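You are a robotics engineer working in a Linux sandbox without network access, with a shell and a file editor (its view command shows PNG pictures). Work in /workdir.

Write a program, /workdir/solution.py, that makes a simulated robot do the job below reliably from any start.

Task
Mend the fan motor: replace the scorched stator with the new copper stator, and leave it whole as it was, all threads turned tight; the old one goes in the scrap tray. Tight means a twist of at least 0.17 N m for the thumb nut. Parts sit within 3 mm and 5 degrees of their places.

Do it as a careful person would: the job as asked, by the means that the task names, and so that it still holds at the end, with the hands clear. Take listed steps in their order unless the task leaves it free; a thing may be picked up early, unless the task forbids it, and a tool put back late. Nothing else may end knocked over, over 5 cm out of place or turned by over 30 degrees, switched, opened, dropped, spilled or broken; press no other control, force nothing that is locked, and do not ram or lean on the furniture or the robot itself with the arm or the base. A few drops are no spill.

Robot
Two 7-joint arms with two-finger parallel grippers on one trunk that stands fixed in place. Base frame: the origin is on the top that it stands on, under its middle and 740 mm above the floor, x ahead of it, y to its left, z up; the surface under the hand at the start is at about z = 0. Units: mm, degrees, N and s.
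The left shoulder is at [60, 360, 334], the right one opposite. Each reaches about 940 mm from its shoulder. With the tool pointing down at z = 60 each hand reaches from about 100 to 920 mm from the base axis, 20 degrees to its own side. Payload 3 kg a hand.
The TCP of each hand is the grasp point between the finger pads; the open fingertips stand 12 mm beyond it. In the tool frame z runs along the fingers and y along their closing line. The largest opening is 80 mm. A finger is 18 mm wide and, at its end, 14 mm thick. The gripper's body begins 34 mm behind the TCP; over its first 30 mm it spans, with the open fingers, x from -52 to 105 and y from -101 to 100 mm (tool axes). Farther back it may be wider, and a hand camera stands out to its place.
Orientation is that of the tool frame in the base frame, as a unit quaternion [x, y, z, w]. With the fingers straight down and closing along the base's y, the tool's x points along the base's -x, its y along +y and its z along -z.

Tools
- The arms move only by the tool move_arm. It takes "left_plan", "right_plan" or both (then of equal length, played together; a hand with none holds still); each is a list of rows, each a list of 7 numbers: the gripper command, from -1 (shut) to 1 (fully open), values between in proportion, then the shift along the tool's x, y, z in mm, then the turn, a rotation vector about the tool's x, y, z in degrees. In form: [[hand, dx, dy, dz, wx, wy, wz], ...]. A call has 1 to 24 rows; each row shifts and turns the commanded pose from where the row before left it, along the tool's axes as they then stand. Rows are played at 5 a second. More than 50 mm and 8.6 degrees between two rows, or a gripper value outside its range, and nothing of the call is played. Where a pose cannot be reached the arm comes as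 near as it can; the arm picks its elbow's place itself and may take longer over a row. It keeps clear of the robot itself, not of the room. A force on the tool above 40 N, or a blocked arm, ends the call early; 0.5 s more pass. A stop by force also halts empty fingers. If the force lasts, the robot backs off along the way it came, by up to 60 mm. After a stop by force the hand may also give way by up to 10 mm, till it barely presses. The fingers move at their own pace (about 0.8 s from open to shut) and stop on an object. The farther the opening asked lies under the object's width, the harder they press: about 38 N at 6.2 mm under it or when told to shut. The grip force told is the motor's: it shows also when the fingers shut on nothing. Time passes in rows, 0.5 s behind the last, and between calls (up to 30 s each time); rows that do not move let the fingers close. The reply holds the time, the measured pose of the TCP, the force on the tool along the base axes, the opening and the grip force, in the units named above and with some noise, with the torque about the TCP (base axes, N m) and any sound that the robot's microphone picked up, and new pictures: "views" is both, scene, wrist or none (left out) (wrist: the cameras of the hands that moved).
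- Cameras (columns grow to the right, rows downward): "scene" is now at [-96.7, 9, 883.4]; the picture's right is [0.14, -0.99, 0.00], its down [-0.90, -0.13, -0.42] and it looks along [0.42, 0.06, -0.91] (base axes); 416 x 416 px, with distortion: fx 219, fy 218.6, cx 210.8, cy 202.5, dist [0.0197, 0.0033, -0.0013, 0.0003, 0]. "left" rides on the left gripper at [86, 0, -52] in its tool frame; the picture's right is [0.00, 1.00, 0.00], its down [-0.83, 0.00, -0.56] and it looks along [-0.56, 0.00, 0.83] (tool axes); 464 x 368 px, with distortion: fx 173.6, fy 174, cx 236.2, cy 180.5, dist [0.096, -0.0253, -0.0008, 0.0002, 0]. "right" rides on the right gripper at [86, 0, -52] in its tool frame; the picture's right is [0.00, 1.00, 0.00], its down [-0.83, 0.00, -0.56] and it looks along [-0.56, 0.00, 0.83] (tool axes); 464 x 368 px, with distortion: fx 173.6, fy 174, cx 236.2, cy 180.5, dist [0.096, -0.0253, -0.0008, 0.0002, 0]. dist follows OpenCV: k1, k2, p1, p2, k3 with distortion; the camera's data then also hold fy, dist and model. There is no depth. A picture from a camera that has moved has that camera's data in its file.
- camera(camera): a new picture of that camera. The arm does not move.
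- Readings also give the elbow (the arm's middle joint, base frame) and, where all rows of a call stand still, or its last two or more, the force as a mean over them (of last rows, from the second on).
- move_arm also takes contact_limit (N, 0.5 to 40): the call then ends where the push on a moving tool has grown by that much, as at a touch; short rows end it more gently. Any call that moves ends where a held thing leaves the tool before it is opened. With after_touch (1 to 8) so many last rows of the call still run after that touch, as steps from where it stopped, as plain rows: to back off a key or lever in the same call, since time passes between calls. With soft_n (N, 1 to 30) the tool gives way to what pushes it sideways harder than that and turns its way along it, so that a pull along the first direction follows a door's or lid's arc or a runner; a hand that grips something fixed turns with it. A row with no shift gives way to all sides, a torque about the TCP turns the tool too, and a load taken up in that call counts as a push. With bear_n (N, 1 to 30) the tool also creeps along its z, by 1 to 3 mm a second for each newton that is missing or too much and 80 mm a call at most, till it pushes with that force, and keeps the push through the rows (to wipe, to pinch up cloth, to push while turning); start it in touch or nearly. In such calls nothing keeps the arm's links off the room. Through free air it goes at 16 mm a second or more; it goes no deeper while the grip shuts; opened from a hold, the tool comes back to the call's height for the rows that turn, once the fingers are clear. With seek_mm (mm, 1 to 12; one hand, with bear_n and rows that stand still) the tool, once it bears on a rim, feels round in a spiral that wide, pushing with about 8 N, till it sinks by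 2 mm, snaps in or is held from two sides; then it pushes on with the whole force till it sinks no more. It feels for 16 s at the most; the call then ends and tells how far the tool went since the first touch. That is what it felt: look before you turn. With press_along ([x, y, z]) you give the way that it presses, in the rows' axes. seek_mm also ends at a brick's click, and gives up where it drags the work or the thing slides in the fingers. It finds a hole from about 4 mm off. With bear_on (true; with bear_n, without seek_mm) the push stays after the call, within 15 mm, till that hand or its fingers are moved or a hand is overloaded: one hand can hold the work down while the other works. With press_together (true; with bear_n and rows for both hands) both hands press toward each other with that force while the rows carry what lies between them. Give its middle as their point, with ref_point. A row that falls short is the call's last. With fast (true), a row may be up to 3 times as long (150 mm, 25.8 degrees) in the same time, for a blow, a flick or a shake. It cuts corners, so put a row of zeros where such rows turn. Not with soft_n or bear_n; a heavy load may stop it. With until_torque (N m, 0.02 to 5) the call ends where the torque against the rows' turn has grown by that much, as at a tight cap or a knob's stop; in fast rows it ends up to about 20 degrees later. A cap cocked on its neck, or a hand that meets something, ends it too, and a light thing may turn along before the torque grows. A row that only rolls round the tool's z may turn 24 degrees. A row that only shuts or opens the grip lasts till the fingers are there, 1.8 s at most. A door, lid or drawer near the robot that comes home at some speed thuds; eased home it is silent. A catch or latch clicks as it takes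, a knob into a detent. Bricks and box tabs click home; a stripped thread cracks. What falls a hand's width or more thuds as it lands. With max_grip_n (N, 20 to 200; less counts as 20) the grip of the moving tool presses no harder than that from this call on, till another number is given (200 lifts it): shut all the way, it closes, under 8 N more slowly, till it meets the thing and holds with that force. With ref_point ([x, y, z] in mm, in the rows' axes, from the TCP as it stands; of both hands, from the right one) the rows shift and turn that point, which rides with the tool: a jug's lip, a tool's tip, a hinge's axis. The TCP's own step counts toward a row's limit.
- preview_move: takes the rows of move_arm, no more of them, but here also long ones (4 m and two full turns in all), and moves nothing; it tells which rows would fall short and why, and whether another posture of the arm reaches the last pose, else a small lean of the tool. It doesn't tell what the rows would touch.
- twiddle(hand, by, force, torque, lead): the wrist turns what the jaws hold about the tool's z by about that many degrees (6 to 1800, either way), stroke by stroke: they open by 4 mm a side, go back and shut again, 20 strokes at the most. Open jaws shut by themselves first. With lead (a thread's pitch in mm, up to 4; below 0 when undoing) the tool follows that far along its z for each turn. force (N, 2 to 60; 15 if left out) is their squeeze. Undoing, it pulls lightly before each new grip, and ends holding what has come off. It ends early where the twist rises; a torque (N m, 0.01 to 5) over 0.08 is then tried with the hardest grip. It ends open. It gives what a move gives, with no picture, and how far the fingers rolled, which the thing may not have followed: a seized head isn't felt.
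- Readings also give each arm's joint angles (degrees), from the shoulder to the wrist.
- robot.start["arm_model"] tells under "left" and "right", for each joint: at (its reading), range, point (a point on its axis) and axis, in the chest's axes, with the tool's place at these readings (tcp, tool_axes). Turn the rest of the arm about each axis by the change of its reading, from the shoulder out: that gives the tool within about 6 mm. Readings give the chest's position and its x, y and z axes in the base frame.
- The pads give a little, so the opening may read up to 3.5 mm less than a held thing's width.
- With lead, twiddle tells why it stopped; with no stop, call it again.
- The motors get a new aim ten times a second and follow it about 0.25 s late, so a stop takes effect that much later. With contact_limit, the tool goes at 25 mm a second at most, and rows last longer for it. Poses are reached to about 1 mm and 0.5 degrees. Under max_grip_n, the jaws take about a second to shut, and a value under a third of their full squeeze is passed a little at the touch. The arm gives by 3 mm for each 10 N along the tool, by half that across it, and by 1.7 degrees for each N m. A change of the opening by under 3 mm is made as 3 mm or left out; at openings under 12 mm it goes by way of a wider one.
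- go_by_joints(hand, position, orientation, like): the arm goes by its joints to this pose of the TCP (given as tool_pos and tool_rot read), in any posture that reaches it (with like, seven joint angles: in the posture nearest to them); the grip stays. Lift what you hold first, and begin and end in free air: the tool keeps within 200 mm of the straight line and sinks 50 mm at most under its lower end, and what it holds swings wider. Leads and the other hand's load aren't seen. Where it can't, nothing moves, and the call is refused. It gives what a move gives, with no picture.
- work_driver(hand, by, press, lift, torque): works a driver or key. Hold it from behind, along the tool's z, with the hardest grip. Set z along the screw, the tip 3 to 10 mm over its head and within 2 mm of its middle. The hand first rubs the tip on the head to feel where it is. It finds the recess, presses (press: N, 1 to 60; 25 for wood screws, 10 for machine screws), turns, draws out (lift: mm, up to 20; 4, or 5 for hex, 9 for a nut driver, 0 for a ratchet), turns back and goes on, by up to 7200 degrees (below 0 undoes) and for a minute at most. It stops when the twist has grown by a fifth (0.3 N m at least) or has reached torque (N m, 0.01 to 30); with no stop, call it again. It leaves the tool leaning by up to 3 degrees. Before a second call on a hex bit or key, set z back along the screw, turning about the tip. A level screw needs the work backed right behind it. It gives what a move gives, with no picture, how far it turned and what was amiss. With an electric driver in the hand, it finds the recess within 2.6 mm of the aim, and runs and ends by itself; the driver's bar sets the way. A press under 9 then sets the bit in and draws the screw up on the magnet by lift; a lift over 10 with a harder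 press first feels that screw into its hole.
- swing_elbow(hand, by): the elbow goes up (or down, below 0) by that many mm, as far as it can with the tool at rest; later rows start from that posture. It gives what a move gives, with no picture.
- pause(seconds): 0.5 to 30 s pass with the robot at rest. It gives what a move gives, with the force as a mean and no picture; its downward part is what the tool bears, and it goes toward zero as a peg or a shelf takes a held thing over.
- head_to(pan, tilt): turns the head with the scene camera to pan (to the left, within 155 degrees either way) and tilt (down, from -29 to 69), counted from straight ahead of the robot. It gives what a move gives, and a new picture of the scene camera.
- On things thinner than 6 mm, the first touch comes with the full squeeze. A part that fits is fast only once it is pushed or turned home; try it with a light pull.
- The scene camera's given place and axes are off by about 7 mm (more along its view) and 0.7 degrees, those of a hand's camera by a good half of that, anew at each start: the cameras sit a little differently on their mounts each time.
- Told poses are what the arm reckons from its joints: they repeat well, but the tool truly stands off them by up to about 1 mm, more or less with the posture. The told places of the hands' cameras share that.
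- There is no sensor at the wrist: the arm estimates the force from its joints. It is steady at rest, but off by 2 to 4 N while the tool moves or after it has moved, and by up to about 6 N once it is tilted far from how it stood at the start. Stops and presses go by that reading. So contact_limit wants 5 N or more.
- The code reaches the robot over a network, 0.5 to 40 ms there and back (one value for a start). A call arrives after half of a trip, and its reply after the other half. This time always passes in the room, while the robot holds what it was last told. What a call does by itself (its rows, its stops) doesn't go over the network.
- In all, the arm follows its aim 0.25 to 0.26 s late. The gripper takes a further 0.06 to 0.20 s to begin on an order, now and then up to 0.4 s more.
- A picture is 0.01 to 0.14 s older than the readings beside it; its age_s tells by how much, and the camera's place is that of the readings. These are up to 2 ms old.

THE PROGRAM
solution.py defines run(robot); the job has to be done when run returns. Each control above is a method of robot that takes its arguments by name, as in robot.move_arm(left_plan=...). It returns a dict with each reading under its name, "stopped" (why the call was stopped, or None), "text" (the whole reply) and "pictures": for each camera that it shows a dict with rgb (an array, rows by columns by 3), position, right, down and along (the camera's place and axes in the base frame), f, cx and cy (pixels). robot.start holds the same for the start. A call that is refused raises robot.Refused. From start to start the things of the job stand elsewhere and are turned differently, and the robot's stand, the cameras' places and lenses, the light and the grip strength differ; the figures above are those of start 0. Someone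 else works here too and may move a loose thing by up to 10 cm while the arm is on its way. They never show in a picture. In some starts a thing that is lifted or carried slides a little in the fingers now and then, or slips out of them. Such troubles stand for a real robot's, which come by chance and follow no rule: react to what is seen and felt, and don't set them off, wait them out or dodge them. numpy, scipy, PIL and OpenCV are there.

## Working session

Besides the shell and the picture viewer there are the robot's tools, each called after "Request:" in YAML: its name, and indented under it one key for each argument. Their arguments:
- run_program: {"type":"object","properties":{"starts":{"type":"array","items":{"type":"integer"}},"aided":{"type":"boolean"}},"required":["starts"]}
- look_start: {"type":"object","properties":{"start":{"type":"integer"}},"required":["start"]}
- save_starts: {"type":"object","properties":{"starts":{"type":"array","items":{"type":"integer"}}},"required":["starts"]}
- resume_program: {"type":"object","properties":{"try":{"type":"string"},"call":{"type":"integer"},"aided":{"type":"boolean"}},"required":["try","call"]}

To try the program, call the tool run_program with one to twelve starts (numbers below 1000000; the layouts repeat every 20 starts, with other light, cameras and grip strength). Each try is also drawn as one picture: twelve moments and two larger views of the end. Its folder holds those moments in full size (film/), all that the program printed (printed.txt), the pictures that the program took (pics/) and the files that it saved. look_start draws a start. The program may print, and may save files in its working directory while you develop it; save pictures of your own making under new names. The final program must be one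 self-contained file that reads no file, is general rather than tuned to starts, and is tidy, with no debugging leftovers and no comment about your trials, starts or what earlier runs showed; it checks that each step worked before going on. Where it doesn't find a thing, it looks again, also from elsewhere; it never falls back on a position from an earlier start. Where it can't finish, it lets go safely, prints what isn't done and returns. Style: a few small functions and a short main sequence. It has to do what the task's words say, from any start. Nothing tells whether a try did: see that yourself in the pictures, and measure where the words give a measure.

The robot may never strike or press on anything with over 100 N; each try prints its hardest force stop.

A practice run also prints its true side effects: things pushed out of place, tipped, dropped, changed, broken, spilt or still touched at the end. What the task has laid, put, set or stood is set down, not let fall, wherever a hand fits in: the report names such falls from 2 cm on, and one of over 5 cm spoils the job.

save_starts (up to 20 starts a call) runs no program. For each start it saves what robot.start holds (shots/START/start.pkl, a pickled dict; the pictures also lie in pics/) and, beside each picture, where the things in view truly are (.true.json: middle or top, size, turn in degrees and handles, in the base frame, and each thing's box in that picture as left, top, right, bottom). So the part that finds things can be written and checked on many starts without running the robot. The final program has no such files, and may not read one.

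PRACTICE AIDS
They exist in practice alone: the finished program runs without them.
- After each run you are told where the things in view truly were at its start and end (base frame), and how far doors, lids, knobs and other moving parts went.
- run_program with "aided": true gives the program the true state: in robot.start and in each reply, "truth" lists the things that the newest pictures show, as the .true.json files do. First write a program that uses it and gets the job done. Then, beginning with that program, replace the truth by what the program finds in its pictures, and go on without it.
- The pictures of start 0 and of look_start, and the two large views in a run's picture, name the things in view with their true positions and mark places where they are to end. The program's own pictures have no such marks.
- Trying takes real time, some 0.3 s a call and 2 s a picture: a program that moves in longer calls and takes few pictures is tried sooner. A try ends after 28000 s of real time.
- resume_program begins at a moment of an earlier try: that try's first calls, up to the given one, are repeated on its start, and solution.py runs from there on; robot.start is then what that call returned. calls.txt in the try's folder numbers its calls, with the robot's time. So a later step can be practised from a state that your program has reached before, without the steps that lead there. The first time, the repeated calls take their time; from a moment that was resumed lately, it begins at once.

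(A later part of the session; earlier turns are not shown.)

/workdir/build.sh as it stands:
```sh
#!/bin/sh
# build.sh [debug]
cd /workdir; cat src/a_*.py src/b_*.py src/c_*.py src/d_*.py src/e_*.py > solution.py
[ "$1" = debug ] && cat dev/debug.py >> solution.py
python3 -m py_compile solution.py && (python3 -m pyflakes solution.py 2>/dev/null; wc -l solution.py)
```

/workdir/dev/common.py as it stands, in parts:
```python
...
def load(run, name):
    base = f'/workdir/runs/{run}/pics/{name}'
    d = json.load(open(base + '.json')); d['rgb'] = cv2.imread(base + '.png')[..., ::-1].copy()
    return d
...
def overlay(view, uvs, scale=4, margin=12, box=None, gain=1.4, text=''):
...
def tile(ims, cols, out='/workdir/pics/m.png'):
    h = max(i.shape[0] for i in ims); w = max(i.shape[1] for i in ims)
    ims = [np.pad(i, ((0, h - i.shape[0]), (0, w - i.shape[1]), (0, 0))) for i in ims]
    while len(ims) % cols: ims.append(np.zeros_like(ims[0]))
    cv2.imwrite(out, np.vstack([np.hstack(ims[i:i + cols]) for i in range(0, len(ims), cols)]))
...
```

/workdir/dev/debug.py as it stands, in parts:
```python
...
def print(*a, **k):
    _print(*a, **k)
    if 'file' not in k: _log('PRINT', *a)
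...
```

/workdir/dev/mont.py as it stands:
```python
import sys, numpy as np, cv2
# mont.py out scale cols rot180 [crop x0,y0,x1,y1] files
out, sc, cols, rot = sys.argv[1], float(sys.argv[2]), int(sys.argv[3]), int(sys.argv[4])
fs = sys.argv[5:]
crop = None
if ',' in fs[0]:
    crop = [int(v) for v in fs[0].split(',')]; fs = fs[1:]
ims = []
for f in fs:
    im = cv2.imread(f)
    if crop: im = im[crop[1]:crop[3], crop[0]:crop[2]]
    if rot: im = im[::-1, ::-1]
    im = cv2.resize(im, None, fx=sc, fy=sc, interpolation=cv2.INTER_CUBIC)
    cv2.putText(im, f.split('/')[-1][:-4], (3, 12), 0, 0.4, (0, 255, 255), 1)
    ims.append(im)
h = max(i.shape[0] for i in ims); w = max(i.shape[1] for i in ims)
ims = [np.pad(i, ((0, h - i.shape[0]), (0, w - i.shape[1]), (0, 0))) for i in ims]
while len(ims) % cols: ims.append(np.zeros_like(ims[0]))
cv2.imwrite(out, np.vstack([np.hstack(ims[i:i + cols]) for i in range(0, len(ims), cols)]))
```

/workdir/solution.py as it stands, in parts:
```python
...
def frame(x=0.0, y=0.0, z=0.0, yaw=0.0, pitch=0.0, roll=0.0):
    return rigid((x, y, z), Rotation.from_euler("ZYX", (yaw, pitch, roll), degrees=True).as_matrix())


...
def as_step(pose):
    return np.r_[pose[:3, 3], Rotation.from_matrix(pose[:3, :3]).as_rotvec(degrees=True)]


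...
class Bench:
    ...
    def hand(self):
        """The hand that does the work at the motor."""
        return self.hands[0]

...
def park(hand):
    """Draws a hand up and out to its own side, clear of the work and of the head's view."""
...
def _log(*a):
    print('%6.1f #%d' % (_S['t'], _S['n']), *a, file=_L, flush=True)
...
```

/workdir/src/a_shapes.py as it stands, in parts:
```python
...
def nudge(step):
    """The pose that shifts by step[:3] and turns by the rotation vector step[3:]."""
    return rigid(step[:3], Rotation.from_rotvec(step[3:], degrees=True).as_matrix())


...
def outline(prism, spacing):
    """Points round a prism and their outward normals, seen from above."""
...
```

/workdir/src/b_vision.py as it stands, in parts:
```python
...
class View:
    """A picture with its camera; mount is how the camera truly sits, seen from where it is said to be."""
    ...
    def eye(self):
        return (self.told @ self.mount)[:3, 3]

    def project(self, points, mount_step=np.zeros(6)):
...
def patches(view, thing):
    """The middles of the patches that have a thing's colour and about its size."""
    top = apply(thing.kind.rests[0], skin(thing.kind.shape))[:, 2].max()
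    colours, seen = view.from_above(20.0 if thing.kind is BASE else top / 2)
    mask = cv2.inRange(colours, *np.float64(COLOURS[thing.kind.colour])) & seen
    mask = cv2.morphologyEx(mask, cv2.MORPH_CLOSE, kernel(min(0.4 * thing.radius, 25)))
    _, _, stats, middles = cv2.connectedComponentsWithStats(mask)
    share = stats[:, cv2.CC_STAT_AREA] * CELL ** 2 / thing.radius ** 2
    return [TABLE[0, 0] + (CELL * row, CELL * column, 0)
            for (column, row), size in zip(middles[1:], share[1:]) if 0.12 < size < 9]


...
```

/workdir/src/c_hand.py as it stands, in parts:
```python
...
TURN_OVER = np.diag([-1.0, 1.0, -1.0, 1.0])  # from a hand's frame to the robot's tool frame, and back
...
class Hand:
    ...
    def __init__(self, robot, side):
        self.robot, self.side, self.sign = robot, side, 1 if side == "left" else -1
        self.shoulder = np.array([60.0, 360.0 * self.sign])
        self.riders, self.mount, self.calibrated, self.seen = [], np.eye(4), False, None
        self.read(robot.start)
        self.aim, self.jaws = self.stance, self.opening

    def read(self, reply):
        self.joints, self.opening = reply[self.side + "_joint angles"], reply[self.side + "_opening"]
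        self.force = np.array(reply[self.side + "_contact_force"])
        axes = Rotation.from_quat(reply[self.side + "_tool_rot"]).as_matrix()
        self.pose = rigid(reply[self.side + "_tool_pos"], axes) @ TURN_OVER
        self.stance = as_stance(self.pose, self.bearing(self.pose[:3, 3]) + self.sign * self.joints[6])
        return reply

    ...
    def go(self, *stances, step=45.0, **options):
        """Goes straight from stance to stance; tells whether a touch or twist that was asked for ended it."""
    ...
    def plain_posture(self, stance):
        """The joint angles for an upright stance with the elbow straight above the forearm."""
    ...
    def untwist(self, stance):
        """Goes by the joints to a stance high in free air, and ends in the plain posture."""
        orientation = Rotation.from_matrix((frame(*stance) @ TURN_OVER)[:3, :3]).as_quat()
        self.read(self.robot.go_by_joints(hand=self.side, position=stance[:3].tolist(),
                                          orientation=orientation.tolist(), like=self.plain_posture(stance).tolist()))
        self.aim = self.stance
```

View /workdir/pics/m.png

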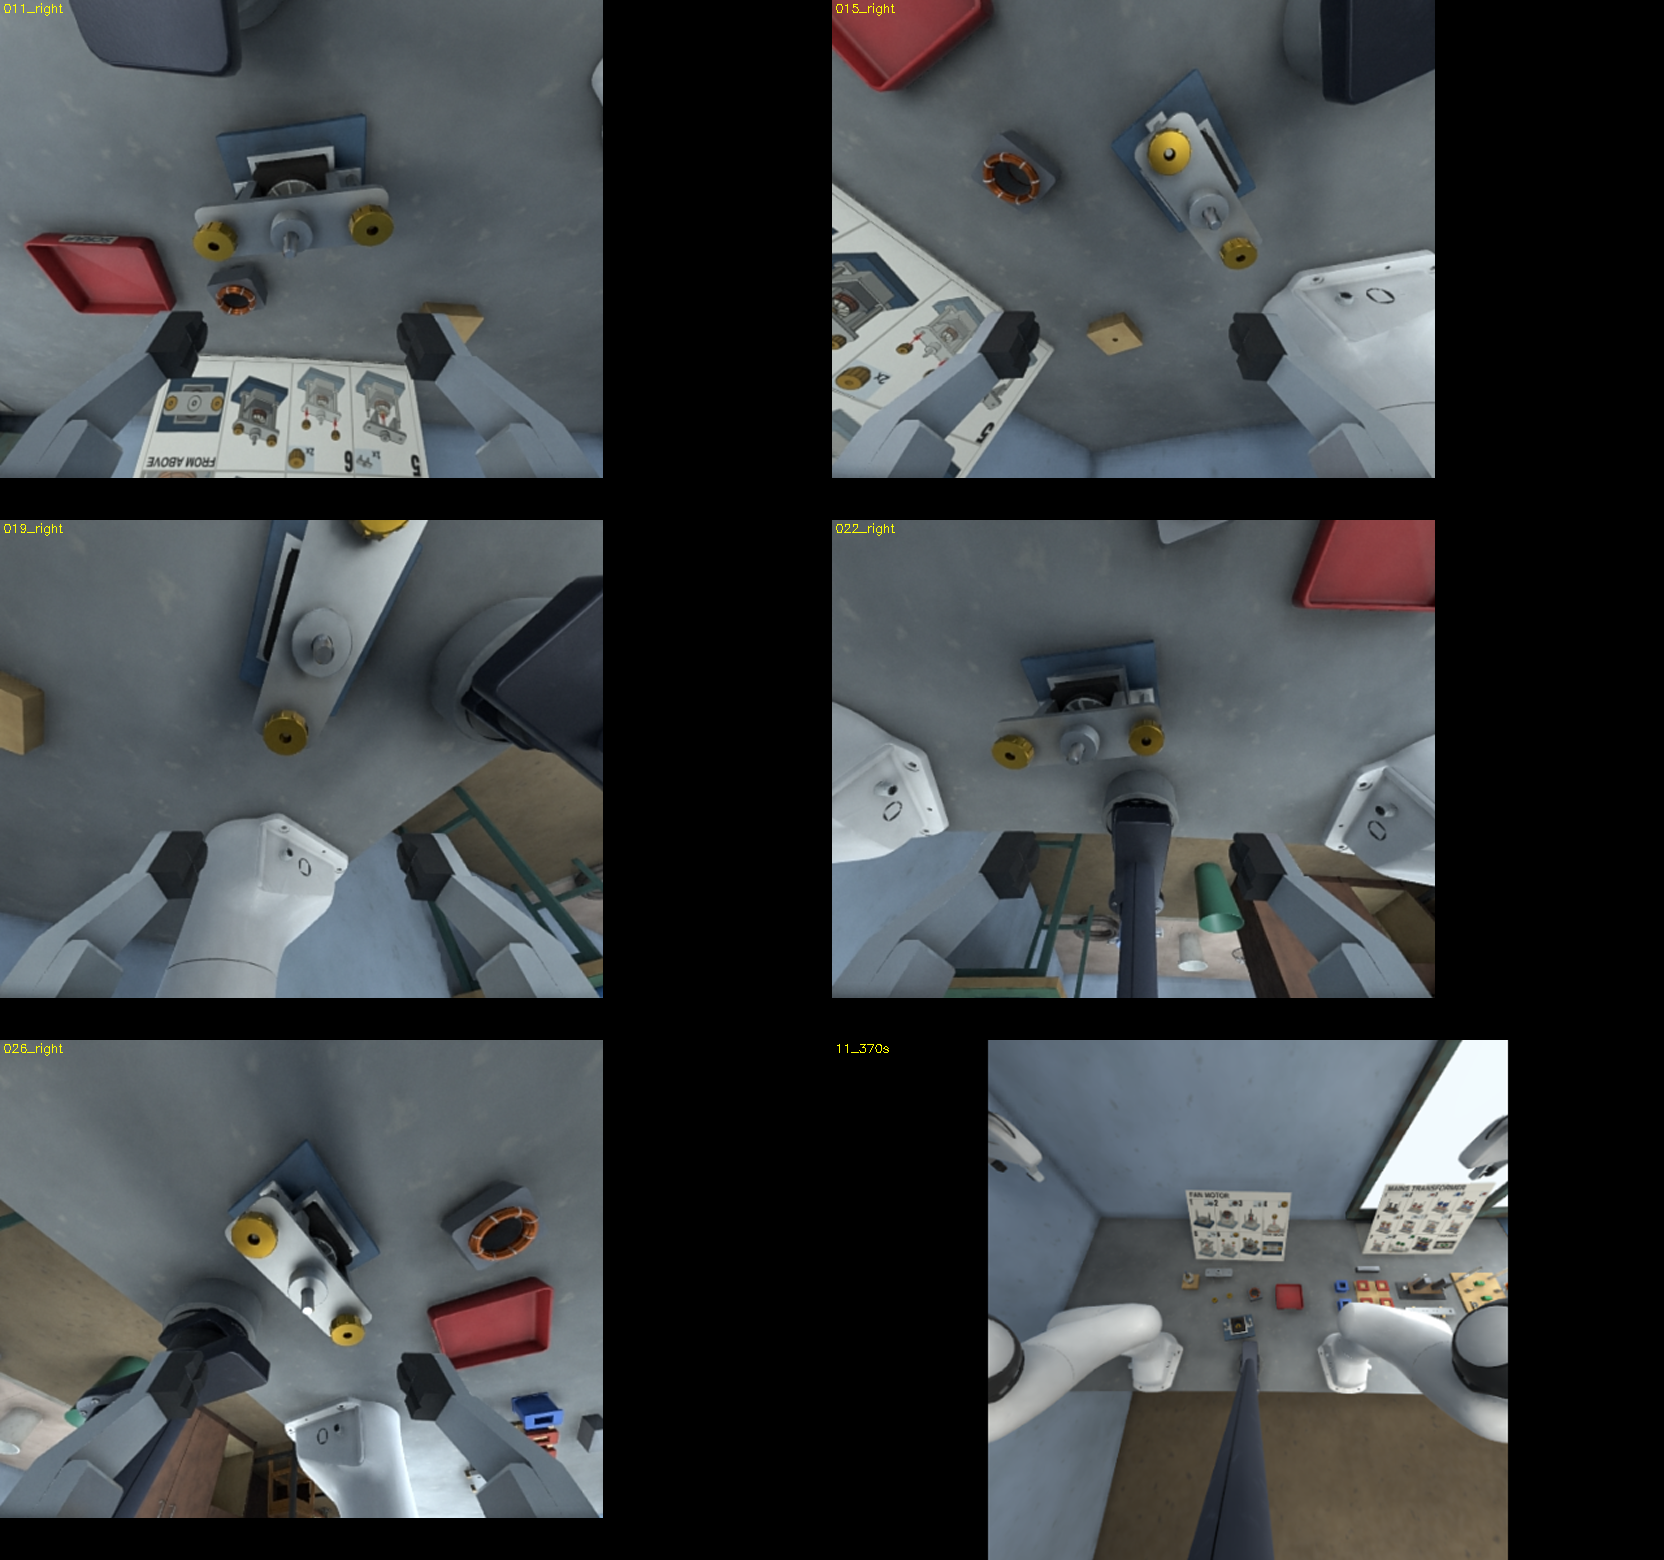

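```bash
cd /workdir && cat > dev/x2.py <<'E'

def _run(robot):
    bench = Bench(robot); hand = bench.hand
    for h in bench.hands: park(h)
    st = np.array([170., 50, 340, 100, 0, 0])
    hand.untwist(st)
    _log('plain', hand.plain_posture(st).round())
    hand.go(np.array([170., 50, 200, 100, 0, 0]))
    def prev(st):
        step = as_step(inv(frame(*hand.aim) @ TURN_OVER) @ frame(*st) @ TURN_OVER)
        rep = robot.preview_move(right_plan=[[1.0, *map(float, step)]])
        _log(st, {k: v for k, v in rep.items() if k != 'text'}, rep['text'][:400].replace('\n', ' | '))
    for x, y in ((170, 50), (147, 57), (140, 0), (130, 0), (130, 57), (120, 57), (110, 57), (160, 0), (180, 0)):
        for z in (54, 108):
            prev(np.array([x, y, z, 100., 0, 0]))
    st = np.array([300., 200, 340, 60, 0, 0])
    hand.go(np.array([170., 50, 340, 100, 0, 0]))
    hand.untwist(st)
    _log('plain', hand.plain_posture(st).round())
    st = np.array([47., 167, 340, 130, 0, 0])
    hand.untwist(st)
    _log('plain', hand.plain_posture(st).round())
    hand.go(np.array([47., 167, 170, 130, 0, 0]))
E
sed -i 's/self.aim, self.jaws = self.stance, self.opening/self.aim, self.jaws = self.stance, 80.0/' src/c_hand.py; ./build.sh debug; cat dev/x2.py >> solution.py
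```

```text
1066 solution.py
```

Request:
run_program:
  starts: [5]
  aided: true

```text
start 5: the program crashed; ended at 15 s after 27 calls; force stops 0; side effects: none; picture: runs/022_start5/film.png
truly, at the start (base frame, mm): motor base middle [150.0, 51.0, 52.0], turned -80.0 degrees; copper stator middle [298.0, -19.0, 20.0], turned 18.0 degrees; bearing bracket middle [150.0, 51.0, 82.0], turned -80.0 degrees; thumb nut middle [141.0, 98.0, 101.0], turned -80.0 degrees; thumb nut middle [158.0, 3.0, 101.0], turned -80.0 degrees; scorched stator middle [150.0, 51.0, 47.0], turned -80.0 degrees; scrap top [290.0, -170.0, 4.0], turned -90.0 degrees; fan motor leaflet middle [579.0, 51.0, 133.0], turned -91.0 degrees; rotor block middle [360.0, 270.0, 10.0], turned -90.0 degrees; scrap tray middle [290.0, -170.0, 11.0], turned -90.0 degrees
truly, at the end (base frame, mm): motor base middle [150.0, 51.0, 52.0], turned -80.0 degrees; copper stator middle [298.0, -19.0, 20.0], turned 18.0 degrees; bearing bracket middle [150.0, 51.0, 82.0], turned -80.0 degrees; thumb nut middle [141.0, 98.0, 101.0], turned -80.0 degrees; thumb nut middle [158.0, 3.0, 101.0], turned -80.0 degrees; scorched stator middle [150.0, 51.0, 47.0], turned -80.0 degrees; scrap top [290.0, -170.0, 4.0], turned -90.0 degrees; rotor block middle [360.0, 270.0, 10.0], turned -90.0 degrees; fan motor leaflet middle [579.0, 51.0, 133.0], turned -91.0 degrees
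Traceback (most recent call last):
  File "solution.py", line 1063, in run
    try: _run(_Spy(robot))
         ~~~~^^^^^^^^^^^^^
  File "solution.py", line 1087, in _run
    hand.untwist(st)
    ~~~~~~~~~~~~^^^^
  File "solution.py", line 502, in untwist
    self.read(self.robot.go_by_joints(hand=self.side, position=stance[:3].tolist(),
              ~~~~~~~~~~~~~~~~~~~~~~~^^^^^^^^^^^^^^^^^^^^^^^^^^^^^^^^^^^^^^^^^^^^^^
  File "solution.py", line 1028, in call
    rep = getattr(s._r, name)(**kw); _S['t'] = rep.get('time_s', _S['t'])
Refused: it found no way there; nothing moved
```

```bash
cd /workdir && cut -c1-420 runs/022_start5/log.txt
```

```text
   0.9 #1    . r move 2  [591.7, -166.3, 379.8, 0.0, 0.0, 0.0] o 79.9 F [1.0, -0.4, -0.5] Tz -0.01 q [14, 1, 5, 109, 0, 68, 20] 
   3.8 #2    . r move 11  [359.3, -519.8, 540.3, 16.8, 0.0, -0.1] o 79.9 F [0.3, 0.5, 1.4] Tz -0.11 q [2, -40, -18, 122, -12, 96, -30] 
   4.7 #3    . l move 2  [623.2, 284.4, 379.6, -0.1, -0.0, -0.1] o 79.9 F [0.5, 0.3, -0.5] Tz 0.01 q [4, 1, 3, 109, 0, 69, 7] 
   7.1 #4    . l move 9  [359.4, 520.2, 539.8, -17.0, -0.0, -0.1] o 79.9 F [-1.2, -1.2, -1.3] Tz 0.05 q [-5, -39, -14, 122, -9, 95, -34] 
   9.9 #5    . r go_b 0 {'hand': 'right'} [169.4, 50.4, 339.4, 100.1, 0.0, -0.2] o 79.9 F [-0.2, 0.2, 1.1] Tz -0.06 q [76, -21, 0, 140, 0, 61, -24] 
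   9.9 #5 plain [ 75. -22.   0. 140.   0.  61. -25.]
  11.2 #6    . r move 4  [170.6, 49.2, 200.1, 100.1, -0.1, -0.1] o 79.9 F [-0.5, -0.7, 1.2] Tz 0.01 q [74, -8, 0, 150, 0, 38, -25] 
  11.2 #7 [170.  50.  54. 100.   0.   0.] {'stopped': None, 'every row is in reach': '', 'truth': [{'name': 'motor base', 'centre': [150.0, 51.0, 52.0], 'size': [124.0, 92.0, 104.0], 'yaw': -80.0, 'tilt': 0, 'foot_top_z': [0.0, 104.0]}, {'name': 'copper stator', 'centre': [298.0, -19.0, 20.0], 'size': [56.0, 56.0, 40.0], 'yaw': 18.0, 'tilt': 0, 'foot_top_z': [0.0, 40.0]}, {'name': 'bearing bracket', 'centre': [150.0,
  11.2 #8 [170.  50. 108. 100.   0.   0.] {'stopped': None, 'every row is in reach': '', 'truth': [{'name': 'motor base', 'centre': [150.0, 51.0, 52.0], 'size': [124.0, 92.0, 104.0], 'yaw': -80.0, 'tilt': 0, 'foot_top_z': [0.0, 104.0]}, {'name': 'copper stator', 'centre': [298.0, -19.0, 20.0], 'size': [56.0, 56.0, 40.0], 'yaw': 18.0, 'tilt': 0, 'foot_top_z': [0.0, 40.0]}, {'name': 'bearing bracket', 'centre': [150.0,
  11.2 #9 [147.  57.  54. 100.   0.   0.] {'stopped': None, 'every row is in reach': '', 'truth': [{'name': 'motor base', 'centre': [150.0, 51.0, 52.0], 'size': [124.0, 92.0, 104.0], 'yaw': -80.0, 'tilt': 0, 'foot_top_z': [0.0, 104.0]}, {'name': 'copper stator', 'centre': [298.0, -19.0, 20.0], 'size': [56.0, 56.0, 40.0], 'yaw': 18.0, 'tilt': 0, 'foot_top_z': [0.0, 40.0]}, {'name': 'bearing bracket', 'centre': [150.0,
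  11.2 #10 [147.  57. 108. 100.   0.   0.] {'stopped': None, 'every row is in reach': '', 'truth': [{'name': 'motor base', 'centre': [150.0, 51.0, 52.0], 'size': [124.0, 92.0, 104.0], 'yaw': -80.0, 'tilt': 0, 'foot_top_z': [0.0, 104.0]}, {'name': 'copper stator', 'centre': [298.0, -19.0, 20.0], 'size': [56.0, 56.0, 40.0], 'yaw': 18.0, 'tilt': 0, 'foot_top_z': [0.0, 40.0]}, {'name': 'bearing bracket', 'centre': [150.0
  11.2 #11 [140.   0.  54. 100.   0.   0.] {'stopped': None, 'every row is in reach': '', 'truth': [{'name': 'motor base', 'centre': [150.0, 51.0, 52.0], 'size': [124.0, 92.0, 104.0], 'yaw': -80.0, 'tilt': 0, 'foot_top_z': [0.0, 104.0]}, {'name': 'copper stator', 'centre': [298.0, -19.0, 20.0], 'size': [56.0, 56.0, 40.0], 'yaw': 18.0, 'tilt': 0, 'foot_top_z': [0.0, 40.0]}, {'name': 'bearing bracket', 'centre': [150.0
  11.2 #12 [140.   0. 108. 100.   0.   0.] {'stopped': None, 'every row is in reach': '', 'truth': [{'name': 'motor base', 'centre': [150.0, 51.0, 52.0], 'size': [124.0, 92.0, 104.0], 'yaw': -80.0, 'tilt': 0, 'foot_top_z': [0.0, 104.0]}, {'name': 'copper stator', 'centre': [298.0, -19.0, 20.0], 'size': [56.0, 56.0, 40.0], 'yaw': 18.0, 'tilt': 0, 'foot_top_z': [0.0, 40.0]}, {'name': 'bearing bracket', 'centre': [150.0
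  11.2 #13 [130.   0.  54. 100.   0.   0.] {'stopped': None, 'every row is in reach': '', 'truth': [{'name': 'motor base', 'centre': [150.0, 51.0, 52.0], 'size': [124.0, 92.0, 104.0], 'yaw': -80.0, 'tilt': 0, 'foot_top_z': [0.0, 104.0]}, {'name': 'copper stator', 'centre': [298.0, -19.0, 20.0], 'size': [56.0, 56.0, 40.0], 'yaw': 18.0, 'tilt': 0, 'foot_top_z': [0.0, 40.0]}, {'name': 'bearing bracket', 'centre': [150.0
  11.2 #14 [130.   0. 108. 100.   0.   0.] {'stopped': None, 'every row is in reach': '', 'truth': [{'name': 'motor base', 'centre': [150.0, 51.0, 52.0], 'size': [124.0, 92.0, 104.0], 'yaw': -80.0, 'tilt': 0, 'foot_top_z': [0.0, 104.0]}, {'name': 'copper stator', 'centre': [298.0, -19.0, 20.0], 'size': [56.0, 56.0, 40.0], 'yaw': 18.0, 'tilt': 0, 'foot_top_z': [0.0, 40.0]}, {'name': 'bearing bracket', 'centre': [150.0
  11.2 #15 [130.  57.  54. 100.   0.   0.] {'stopped': None, 'every row is in reach': '', 'truth': [{'name': 'motor base', 'centre': [150.0, 51.0, 52.0], 'size': [124.0, 92.0, 104.0], 'yaw': -80.0, 'tilt': 0, 'foot_top_z': [0.0, 104.0]}, {'name': 'copper stator', 'centre': [298.0, -19.0, 20.0], 'size': [56.0, 56.0, 40.0], 'yaw': 18.0, 'tilt': 0, 'foot_top_z': [0.0, 40.0]}, {'name': 'bearing bracket', 'centre': [150.0
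  11.2 #16 [130.  57. 108. 100.   0.   0.] {'stopped': None, 'every row is in reach': '', 'truth': [{'name': 'motor base', 'centre': [150.0, 51.0, 52.0], 'size': [124.0, 92.0, 104.0], 'yaw': -80.0, 'tilt': 0, 'foot_top_z': [0.0, 104.0]}, {'name': 'copper stator', 'centre': [298.0, -19.0, 20.0], 'size': [56.0, 56.0, 40.0], 'yaw': 18.0, 'tilt': 0, 'foot_top_z': [0.0, 40.0]}, {'name': 'bearing bracket', 'centre': [150.0
  11.2 #17 [120.  57.  54. 100.   0.   0.] {'stopped': None, 'every row is in reach': '', 'truth': [{'name': 'motor base', 'centre': [150.0, 51.0, 52.0], 'size': [124.0, 92.0, 104.0], 'yaw': -80.0, 'tilt': 0, 'foot_top_z': [0.0, 104.0]}, {'name': 'copper stator', 'centre': [298.0, -19.0, 20.0], 'size': [56.0, 56.0, 40.0], 'yaw': 18.0, 'tilt': 0, 'foot_top_z': [0.0, 40.0]}, {'name': 'bearing bracket', 'centre': [150.0
  11.2 #18 [120.  57. 108. 100.   0.   0.] {'stopped': None, 'every row is in reach': '', 'truth': [{'name': 'motor base', 'centre': [150.0, 51.0, 52.0], 'size': [124.0, 92.0, 104.0], 'yaw': -80.0, 'tilt': 0, 'foot_top_z': [0.0, 104.0]}, {'name': 'copper stator', 'centre': [298.0, -19.0, 20.0], 'size': [56.0, 56.0, 40.0], 'yaw': 18.0, 'tilt': 0, 'foot_top_z': [0.0, 40.0]}, {'name': 'bearing bracket', 'centre': [150.0
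  11.2 #19 [110.  57.  54. 100.   0.   0.] {'stopped': None, 'every row is in reach': '', 'truth': [{'name': 'motor base', 'centre': [150.0, 51.0, 52.0], 'size': [124.0, 92.0, 104.0], 'yaw': -80.0, 'tilt': 0, 'foot_top_z': [0.0, 104.0]}, {'name': 'copper stator', 'centre': [298.0, -19.0, 20.0], 'size': [56.0, 56.0, 40.0], 'yaw': 18.0, 'tilt': 0, 'foot_top_z': [0.0, 40.0]}, {'name': 'bearing bracket', 'centre': [150.0
  11.2 #20 [110.  57. 108. 100.   0.   0.] {'stopped': None, 'every row is in reach': '', 'truth': [{'name': 'motor base', 'centre': [150.0, 51.0, 52.0], 'size': [124.0, 92.0, 104.0], 'yaw': -80.0, 'tilt': 0, 'foot_top_z': [0.0, 104.0]}, {'name': 'copper stator', 'centre': [298.0, -19.0, 20.0], 'size': [56.0, 56.0, 40.0], 'yaw': 18.0, 'tilt': 0, 'foot_top_z': [0.0, 40.0]}, {'name': 'bearing bracket', 'centre': [150.0
  11.2 #21 [160.   0.  54. 100.   0.   0.] {'stopped': None, 'every row is in reach': '', 'truth': [{'name': 'motor base', 'centre': [150.0, 51.0, 52.0], 'size': [124.0, 92.0, 104.0], 'yaw': -80.0, 'tilt': 0, 'foot_top_z': [0.0, 104.0]}, {'name': 'copper stator', 'centre': [298.0, -19.0, 20.0], 'size': [56.0, 56.0, 40.0], 'yaw': 18.0, 'tilt': 0, 'foot_top_z': [0.0, 40.0]}, {'name': 'bearing bracket', 'centre': [150.0
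  11.2 #22 [160.   0. 108. 100.   0.   0.] {'stopped': None, 'every row is in reach': '', 'truth': [{'name': 'motor base', 'centre': [150.0, 51.0, 52.0], 'size': [124.0, 92.0, 104.0], 'yaw': -80.0, 'tilt': 0, 'foot_top_z': [0.0, 104.0]}, {'name': 'copper stator', 'centre': [298.0, -19.0, 20.0], 'size': [56.0, 56.0, 40.0], 'yaw': 18.0, 'tilt': 0, 'foot_top_z': [0.0, 40.0]}, {'name': 'bearing bracket', 'centre': [150.0
  11.2 #23 [180.   0.  54. 100.   0.   0.] {'stopped': None, 'every row is in reach': '', 'truth': [{'name': 'motor base', 'centre': [150.0, 51.0, 52.0], 'size': [124.0, 92.0, 104.0], 'yaw': -80.0, 'tilt': 0, 'foot_top_z': [0.0, 104.0]}, {'name': 'copper stator', 'centre': [298.0, -19.0, 20.0], 'size': [56.0, 56.0, 40.0], 'yaw': 18.0, 'tilt': 0, 'foot_top_z': [0.0, 40.0]}, {'name': 'bearing bracket', 'centre': [150.0
  11.2 #24 [180.   0. 108. 100.   0.   0.] {'stopped': None, 'every row is in reach': '', 'truth': [{'name': 'motor base', 'centre': [150.0, 51.0, 52.0], 'size': [124.0, 92.0, 104.0], 'yaw': -80.0, 'tilt': 0, 'foot_top_z': [0.0, 104.0]}, {'name': 'copper stator', 'centre': [298.0, -19.0, 20.0], 'size': [56.0, 56.0, 40.0], 'yaw': 18.0, 'tilt': 0, 'foot_top_z': [0.0, 40.0]}, {'name': 'bearing bracket', 'centre': [150.0
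  13.0 #25    . r move 4  [170.1, 49.7, 340.1, 99.7, -0.0, 0.3] o 79.9 F [-0.1, 0.8, -0.1] Tz -0.01 q [76, -21, -1, 140, 0, 61, -24] 
  14.7 #26    . r go_b 0 {'hand': 'right'} [300.1, 200.0, 340.1, 60.0, 0.2, 0.3] o 79.9 F [-0.3, 0.9, 1.9] Tz 0.0 q [68, 10, -2, 104, 0, 65, 6] 
  14.7 #26 plain [ 67.  10.   0. 104.   0.  66.   7.]
  14.7 #27 Traceback (most recent call last):
  File "solution.py", line 1063, in run
    try: _run(_Spy(robot))
         ~~~~^^^^^^^^^^^^^
  File "solution.py", line 1087, in _run
    hand.untwist(st)
    ~~~~~~~~~~~~^^^^
  File "solution.py", line 502, in untwist
    self.read(self.robot.go_by_joints(hand=self.side, position=stance[:3].tolist(),
              ~~~~~~~~~~~~~~~~~~~~~~~^^^^^^^^^^^^^^^^^^^^^^^^^^^^^^^^^^^^^^^^^^^^^^
                                      orientation=orientation.tolist(), like=self.plain_posture(stance).tolist()))
                                      ^^^^^^^^^^^^^^^^^^^^^^^^^^^^^^^^^^^^^^^^^^^^^^^^^^^^^^^^^^^^^^^^^^^^^^^^^^^
  File "solution.py", line 1028, in call
    rep = getattr(s._r, name)(**kw); _S['t'] = rep.get('time_s', _S['t'])
           ~~~~~~~~~~~~^^
Refused: it found no way there; nothing moved
```

```bash
cd /workdir && cat > dev/t8.py <<'E'
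exec(open('/workdir/dev/common.py').read())
ROBOT = eval(sys.argv[1])
ims=[]
for n,box in (('011_right',(20,0,240,90)),('015_right',(320,0,464,110)),('019_right',(310,20,464,230)),('022_right',(170,175,310,368)),('026_right',(0,170,230,368))):
    v=View(load('021_start5',n)); v.rgb=load('021_start5',n)['rgb'].astype(np.float32)
    uv=[]
    for p in ROBOT:
        rim=outline(p,5.0)[0]
        uv.append(np.vstack([v.project(np.c_[rim,np.full(len(rim),z)]) for z in (p.z0,p.z1)]))
    ims.append(overlay(v,uv,3,box=box,gain=2.2,text=n+str(v.eye.round())))
tile(ims,3)
E
python3 dev/t8.py "(Prism(120, 60, 5, 0, 110, 20), Prism(64, 60, 5, 110, 200), disc(140, 0, 12))"
```

```text
(no output)
```

View /workdir/pics/m.png

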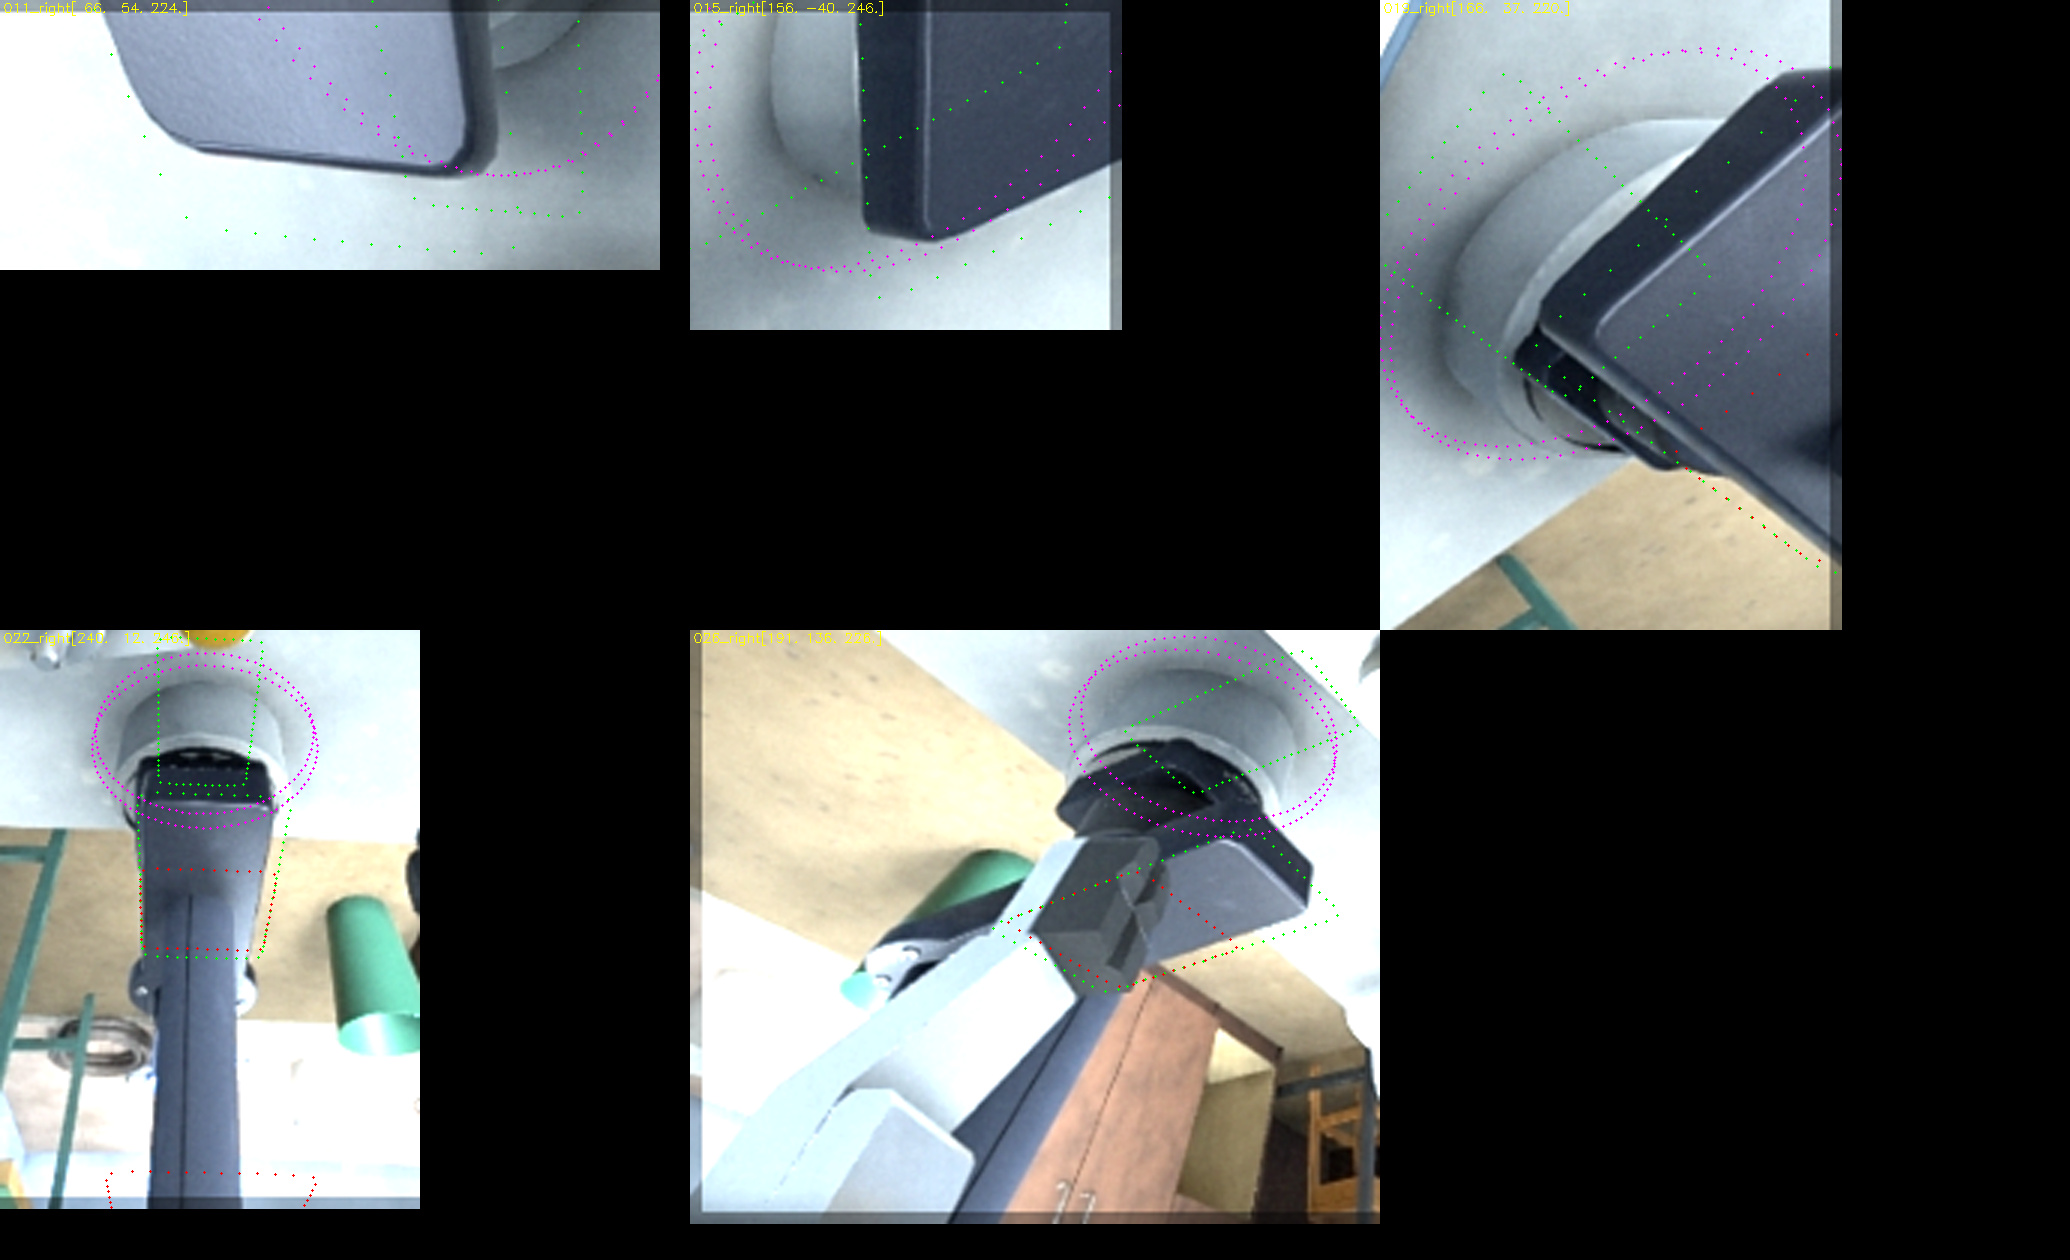

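```bash
cd /workdir && cat > dev/t9.py <<'E'
exec(open('/workdir/dev/common.py').read())
from scipy.optimize import least_squares
V={n:View(load('021_start5',n+'_right'),nudge(np.zeros(6))) for n in ('011','015','019','022','026')}
def tri(obs,z=None):
    f=lambda p: np.concatenate([V[n].project(np.r_[p,z] if z is not None else p)-px for n,px in obs.items()])
    r=least_squares(f,[50,0,100][:2 if z is not None else 3]); print(r.x.round(1),np.abs(r.fun).max().round(1))
tri({'015':(400,76),'019':(383.3,130),'022':(219,231.7),'026':(178.7,240.7)})
tri({'022':(260.7,234.3),'026':(206.7,261.7)})
print('pole base'); tri({'022':(170+160/3,263)},104); tri({'022':(170+236/3,264)},104)
print('foot'); tri({'022':(170+203/3,175+52/3)},0); tri({'022':(170+120/3,175+110/3)},0); tri({'022':(170+280/3,175+110/3)},0)
print('foot top'); tri({'022':(170+203/3,175+110/3)},50)
E
python3 dev/t9.py; grep mount runs/021_start5/log.txt; python3 dev/mont.py pics/m.png 2 2 0 shots/19/pics/000_scene.png shots/11/pics/000_scene.png
```

```text
[ 65.6  21.  105.3] 4.4
[ 68.3 -24.4 106.1] 0.2
pole base
[ 2.3 20.9] 0.0
[  1.6 -15.1] 0.0
foot
[48.1  2.3] 0.0
[-1.5 53.7] 0.0
[  3.2 -49.6] 0.0
foot top
[49.4  2.5] 0.0
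  37.2 #21 mount right [ 1.83  1.2   6.39  0.23  0.07 -0.5 ] err [-1.  -1.1  0. ] yaw 0.5 tilt 0
```

View /workdir/pics/m.png

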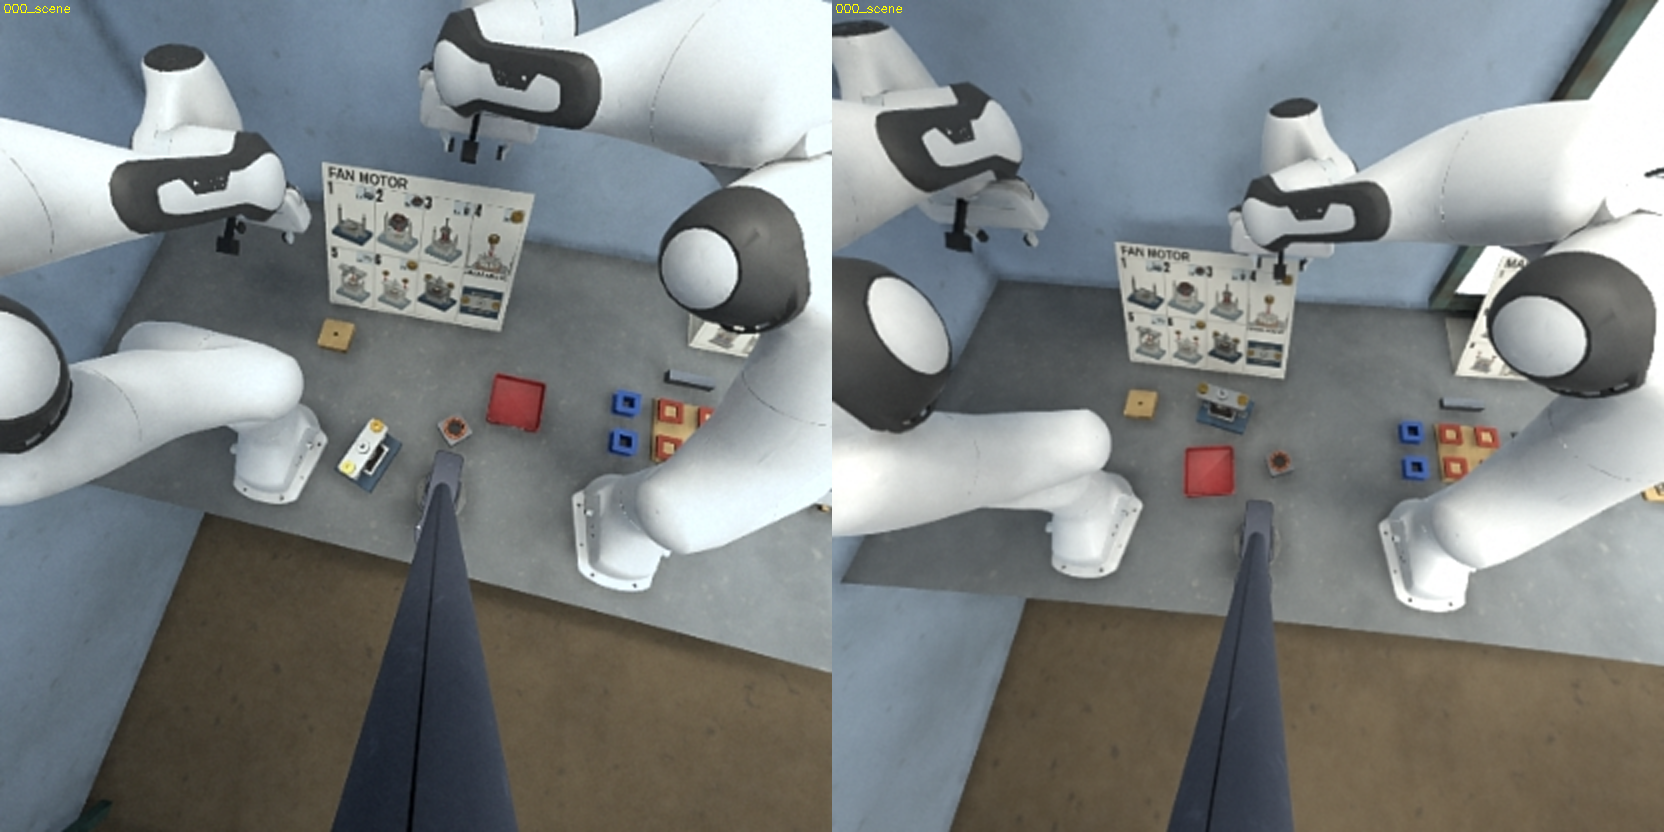

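```bash
cd /workdir && cat > dev/kin.py <<'E'
import numpy as np, pickle
from scipy.spatial.transform import Rotation as R
from numpy.linalg import norm, pinv
M=pickle.load(open('/workdir/shots/5/start.pkl','rb'))['arm_model']['right']
def fk(q):
    T=np.eye(4); axes=[];pts=[]
    for a,p,at,qi in zip(M['axis'],M['point'],M['at'],q):
        a=np.array(a);p=np.array(p); axes.append(T[:3,:3]@a); pts.append(T[:3,:3]@p+T[:3,3])
        S=np.eye(4); S[:3,:3]=R.from_rotvec(a*np.radians(qi-at)).as_matrix(); S[:3,3]=p-S[:3,:3]@p; T=T@S
    tcp=T[:3,:3]@M['tcp']+T[:3,3]
    J=np.array([np.r_[np.cross(a,tcp-p)/1000,a] for a,p in zip(axes,pts)]).T
    return tcp+(0,0,334),T[:3,:3]@np.array(M['tool_axes']).T,J,np.array(pts)+(0,0,334)
def amp(q):
    J=fk(q)[2]; P=pinv(J.T); return norm(P[:3],2), norm(P[3:],2), np.linalg.svd(J)[1][-1]
def plain(r,z):
    out,up=r-88,z-127; upper,fore,span=326.6,392.8,np.clip(np.hypot(out,up),213,715)
    lean=np.degrees(np.arctan2(out,up)-np.arccos((upper**2+span**2-fore**2)/(2*upper*span)))
    bend=np.degrees(np.arccos((span**2-upper**2-fore**2)/(2*upper*fore)))
    return np.array([0,lean-14.6,0,bend+26.7,0,167.9-lean-bend,0])
def swivel(q,steps,sign=1):
    q=np.array(q,float); prev=None
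    for _ in range(steps):
        n=np.linalg.svd(fk(q)[2])[2][-1]
        if prev is None: n*=sign*np.sign(n[2] if abs(n[2])>1e-3 else n[4])
        elif n@prev<0: n=-n
        q+=n; prev=n
    return q
if __name__=='__main__':
    np.set_printoptions(suppress=True,precision=2,linewidth=200)
    for q in ([-7,0,81,160,0,19,71],[3,-6,75,160,16,21,60],[-1,-9,81,160,26,22,53],[14,-14,66,159,27,29,53],[33,15,43,143,-23,26,89],[-25,82,72,147,-100,74,-118],[28,20,39,128,-22,37,34]): print(q,np.array(amp(q)))
    for z in (14,54,108,170):
        print('z',z,[(r,round(amp(plain(r,z))[0],1),plain(r,z)[[1,3,5]].round().astype(int).tolist()) for r in (280,300,330,360,390,430,500,700)])
    for r,z in ((330,27),(376,108),(376,54),(420,54)):
        print(r,z,[(s,round(amp(swivel(plain(r,z),s))[0],1),swivel(plain(r,z),s).round().astype(int).tolist()) for s in (0,30,60,90,120)])
E
python3 dev/kin.py | sed 's/np.float64//g'
```

```text
[-7, 0, 81, 160, 0, 19, 71] [103.02   5.35   0.01]
[3, -6, 75, 160, 16, 21, 60] [32.92  3.43  0.03]
[-1, -9, 81, 160, 26, 22, 53] [29.69  2.82  0.03]
[14, -14, 66, 159, 27, 29, 53] [14.39  2.69  0.07]
[33, 15, 43, 143, -23, 26, 89] [9.45 2.7  0.1 ]
[-25, 82, 72, 147, -100, 74, -118] [4.66 1.56 0.21]
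[28, 20, 39, 128, -22, 37, 34] [6.3  2.07 0.15]
z 14 [(280, (6.8), [17, 172, -9]), (300, (6.3), [17, 169, -6]), (330, (5.6), [18, 164, -3]), (360, (5.1), [20, 159, 1]), (390, (4.7), [21, 154, 4]), (430, (4.4), [24, 147, 8]), (500, (4.4), [30, 135, 16]), (700, (6.9), [53, 87, 40])]
z 54 [(280, (7.1), [5, 174, 1]), (300, (6.8), [5, 172, 3]), (330, (6.0), [8, 167, 5]), (360, (5.4), [10, 162, 8]), (390, (4.9), [13, 157, 11]), (430, (4.5), [17, 149, 14]), (500, (4.4), [23, 136, 21]), (700, (6.7), [48, 89, 43])]
z 108 [(280, (7.1), [-10, 174, 16]), (300, (7.1), [-10, 174, 17]), (330, (6.2), [-6, 169, 17]), (360, (5.5), [-2, 163, 19]), (390, (5.0), [2, 158, 20]), (430, (4.5), [7, 151, 23]), (500, (4.4), [15, 137, 27]), (700, (6.5), [42, 90, 48])]
z 170 [(280, (7.1), [-28, 174, 34]), (300, (7.0), [-26, 173, 33]), (330, (6.1), [-20, 168, 32]), (360, (5.5), [-15, 163, 32]), (390, (5.0), [-10, 158, 32]), (430, (4.5), [-3, 150, 33]), (500, (4.4), [7, 137, 36]), (700, (6.6), [37, 90, 54])]
330 27 [(0, (5.8), [0, 15, 0, 165, 0, 0, 0]), (30, (10.6), [7, 15, -1, 164, 23, 0, -17]), (60, (17.5), [18, 16, -7, 162, 45, 3, -34]), (90, (18.1), [34, 18, -20, 160, 61, 7, -46]), (120, (14.7), [53, 22, -36, 158, 73, 13, -54])]
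376 108 [(0, (5.2), [0, 0, 0, 161, 0, 19, 0]), (30, (8.3), [-21, 0, 21, 161, 0, 19, 0]), (60, (15.9), [-42, 0, 42, 161, 0, 19, 0]), (90, (33.5), [-64, 0, 64, 161, 0, 19, 0]), (120, (174.1), [-85, 1, 84, 161, -2, 19, 2])]
376 54 [(0, (5.1), [0, 12, 0, 159, 0, 9, 0]), (30, (9.5), [-17, 12, 13, 159, -17, 10, 12]), (60, (13.8), [-35, 14, 27, 157, -33, 12, 24]), (90, (14.4), [-52, 18, 41, 156, -48, 16, 35]), (120, (12.0), [-68, 25, 55, 153, -63, 23, 45])]
420 54 [(0, (4.6), [0, 16, 0, 151, 0, 13, 0]), (30, (6.9), [-17, 16, 14, 151, -16, 14, 12]), (60, (9.5), [-34, 19, 28, 150, -32, 16, 24]), (90, (10.0), [-51, 23, 42, 148, -48, 21, 35]), (120, (8.6), [-67, 32, 56, 146, -63, 30, 44])]
```

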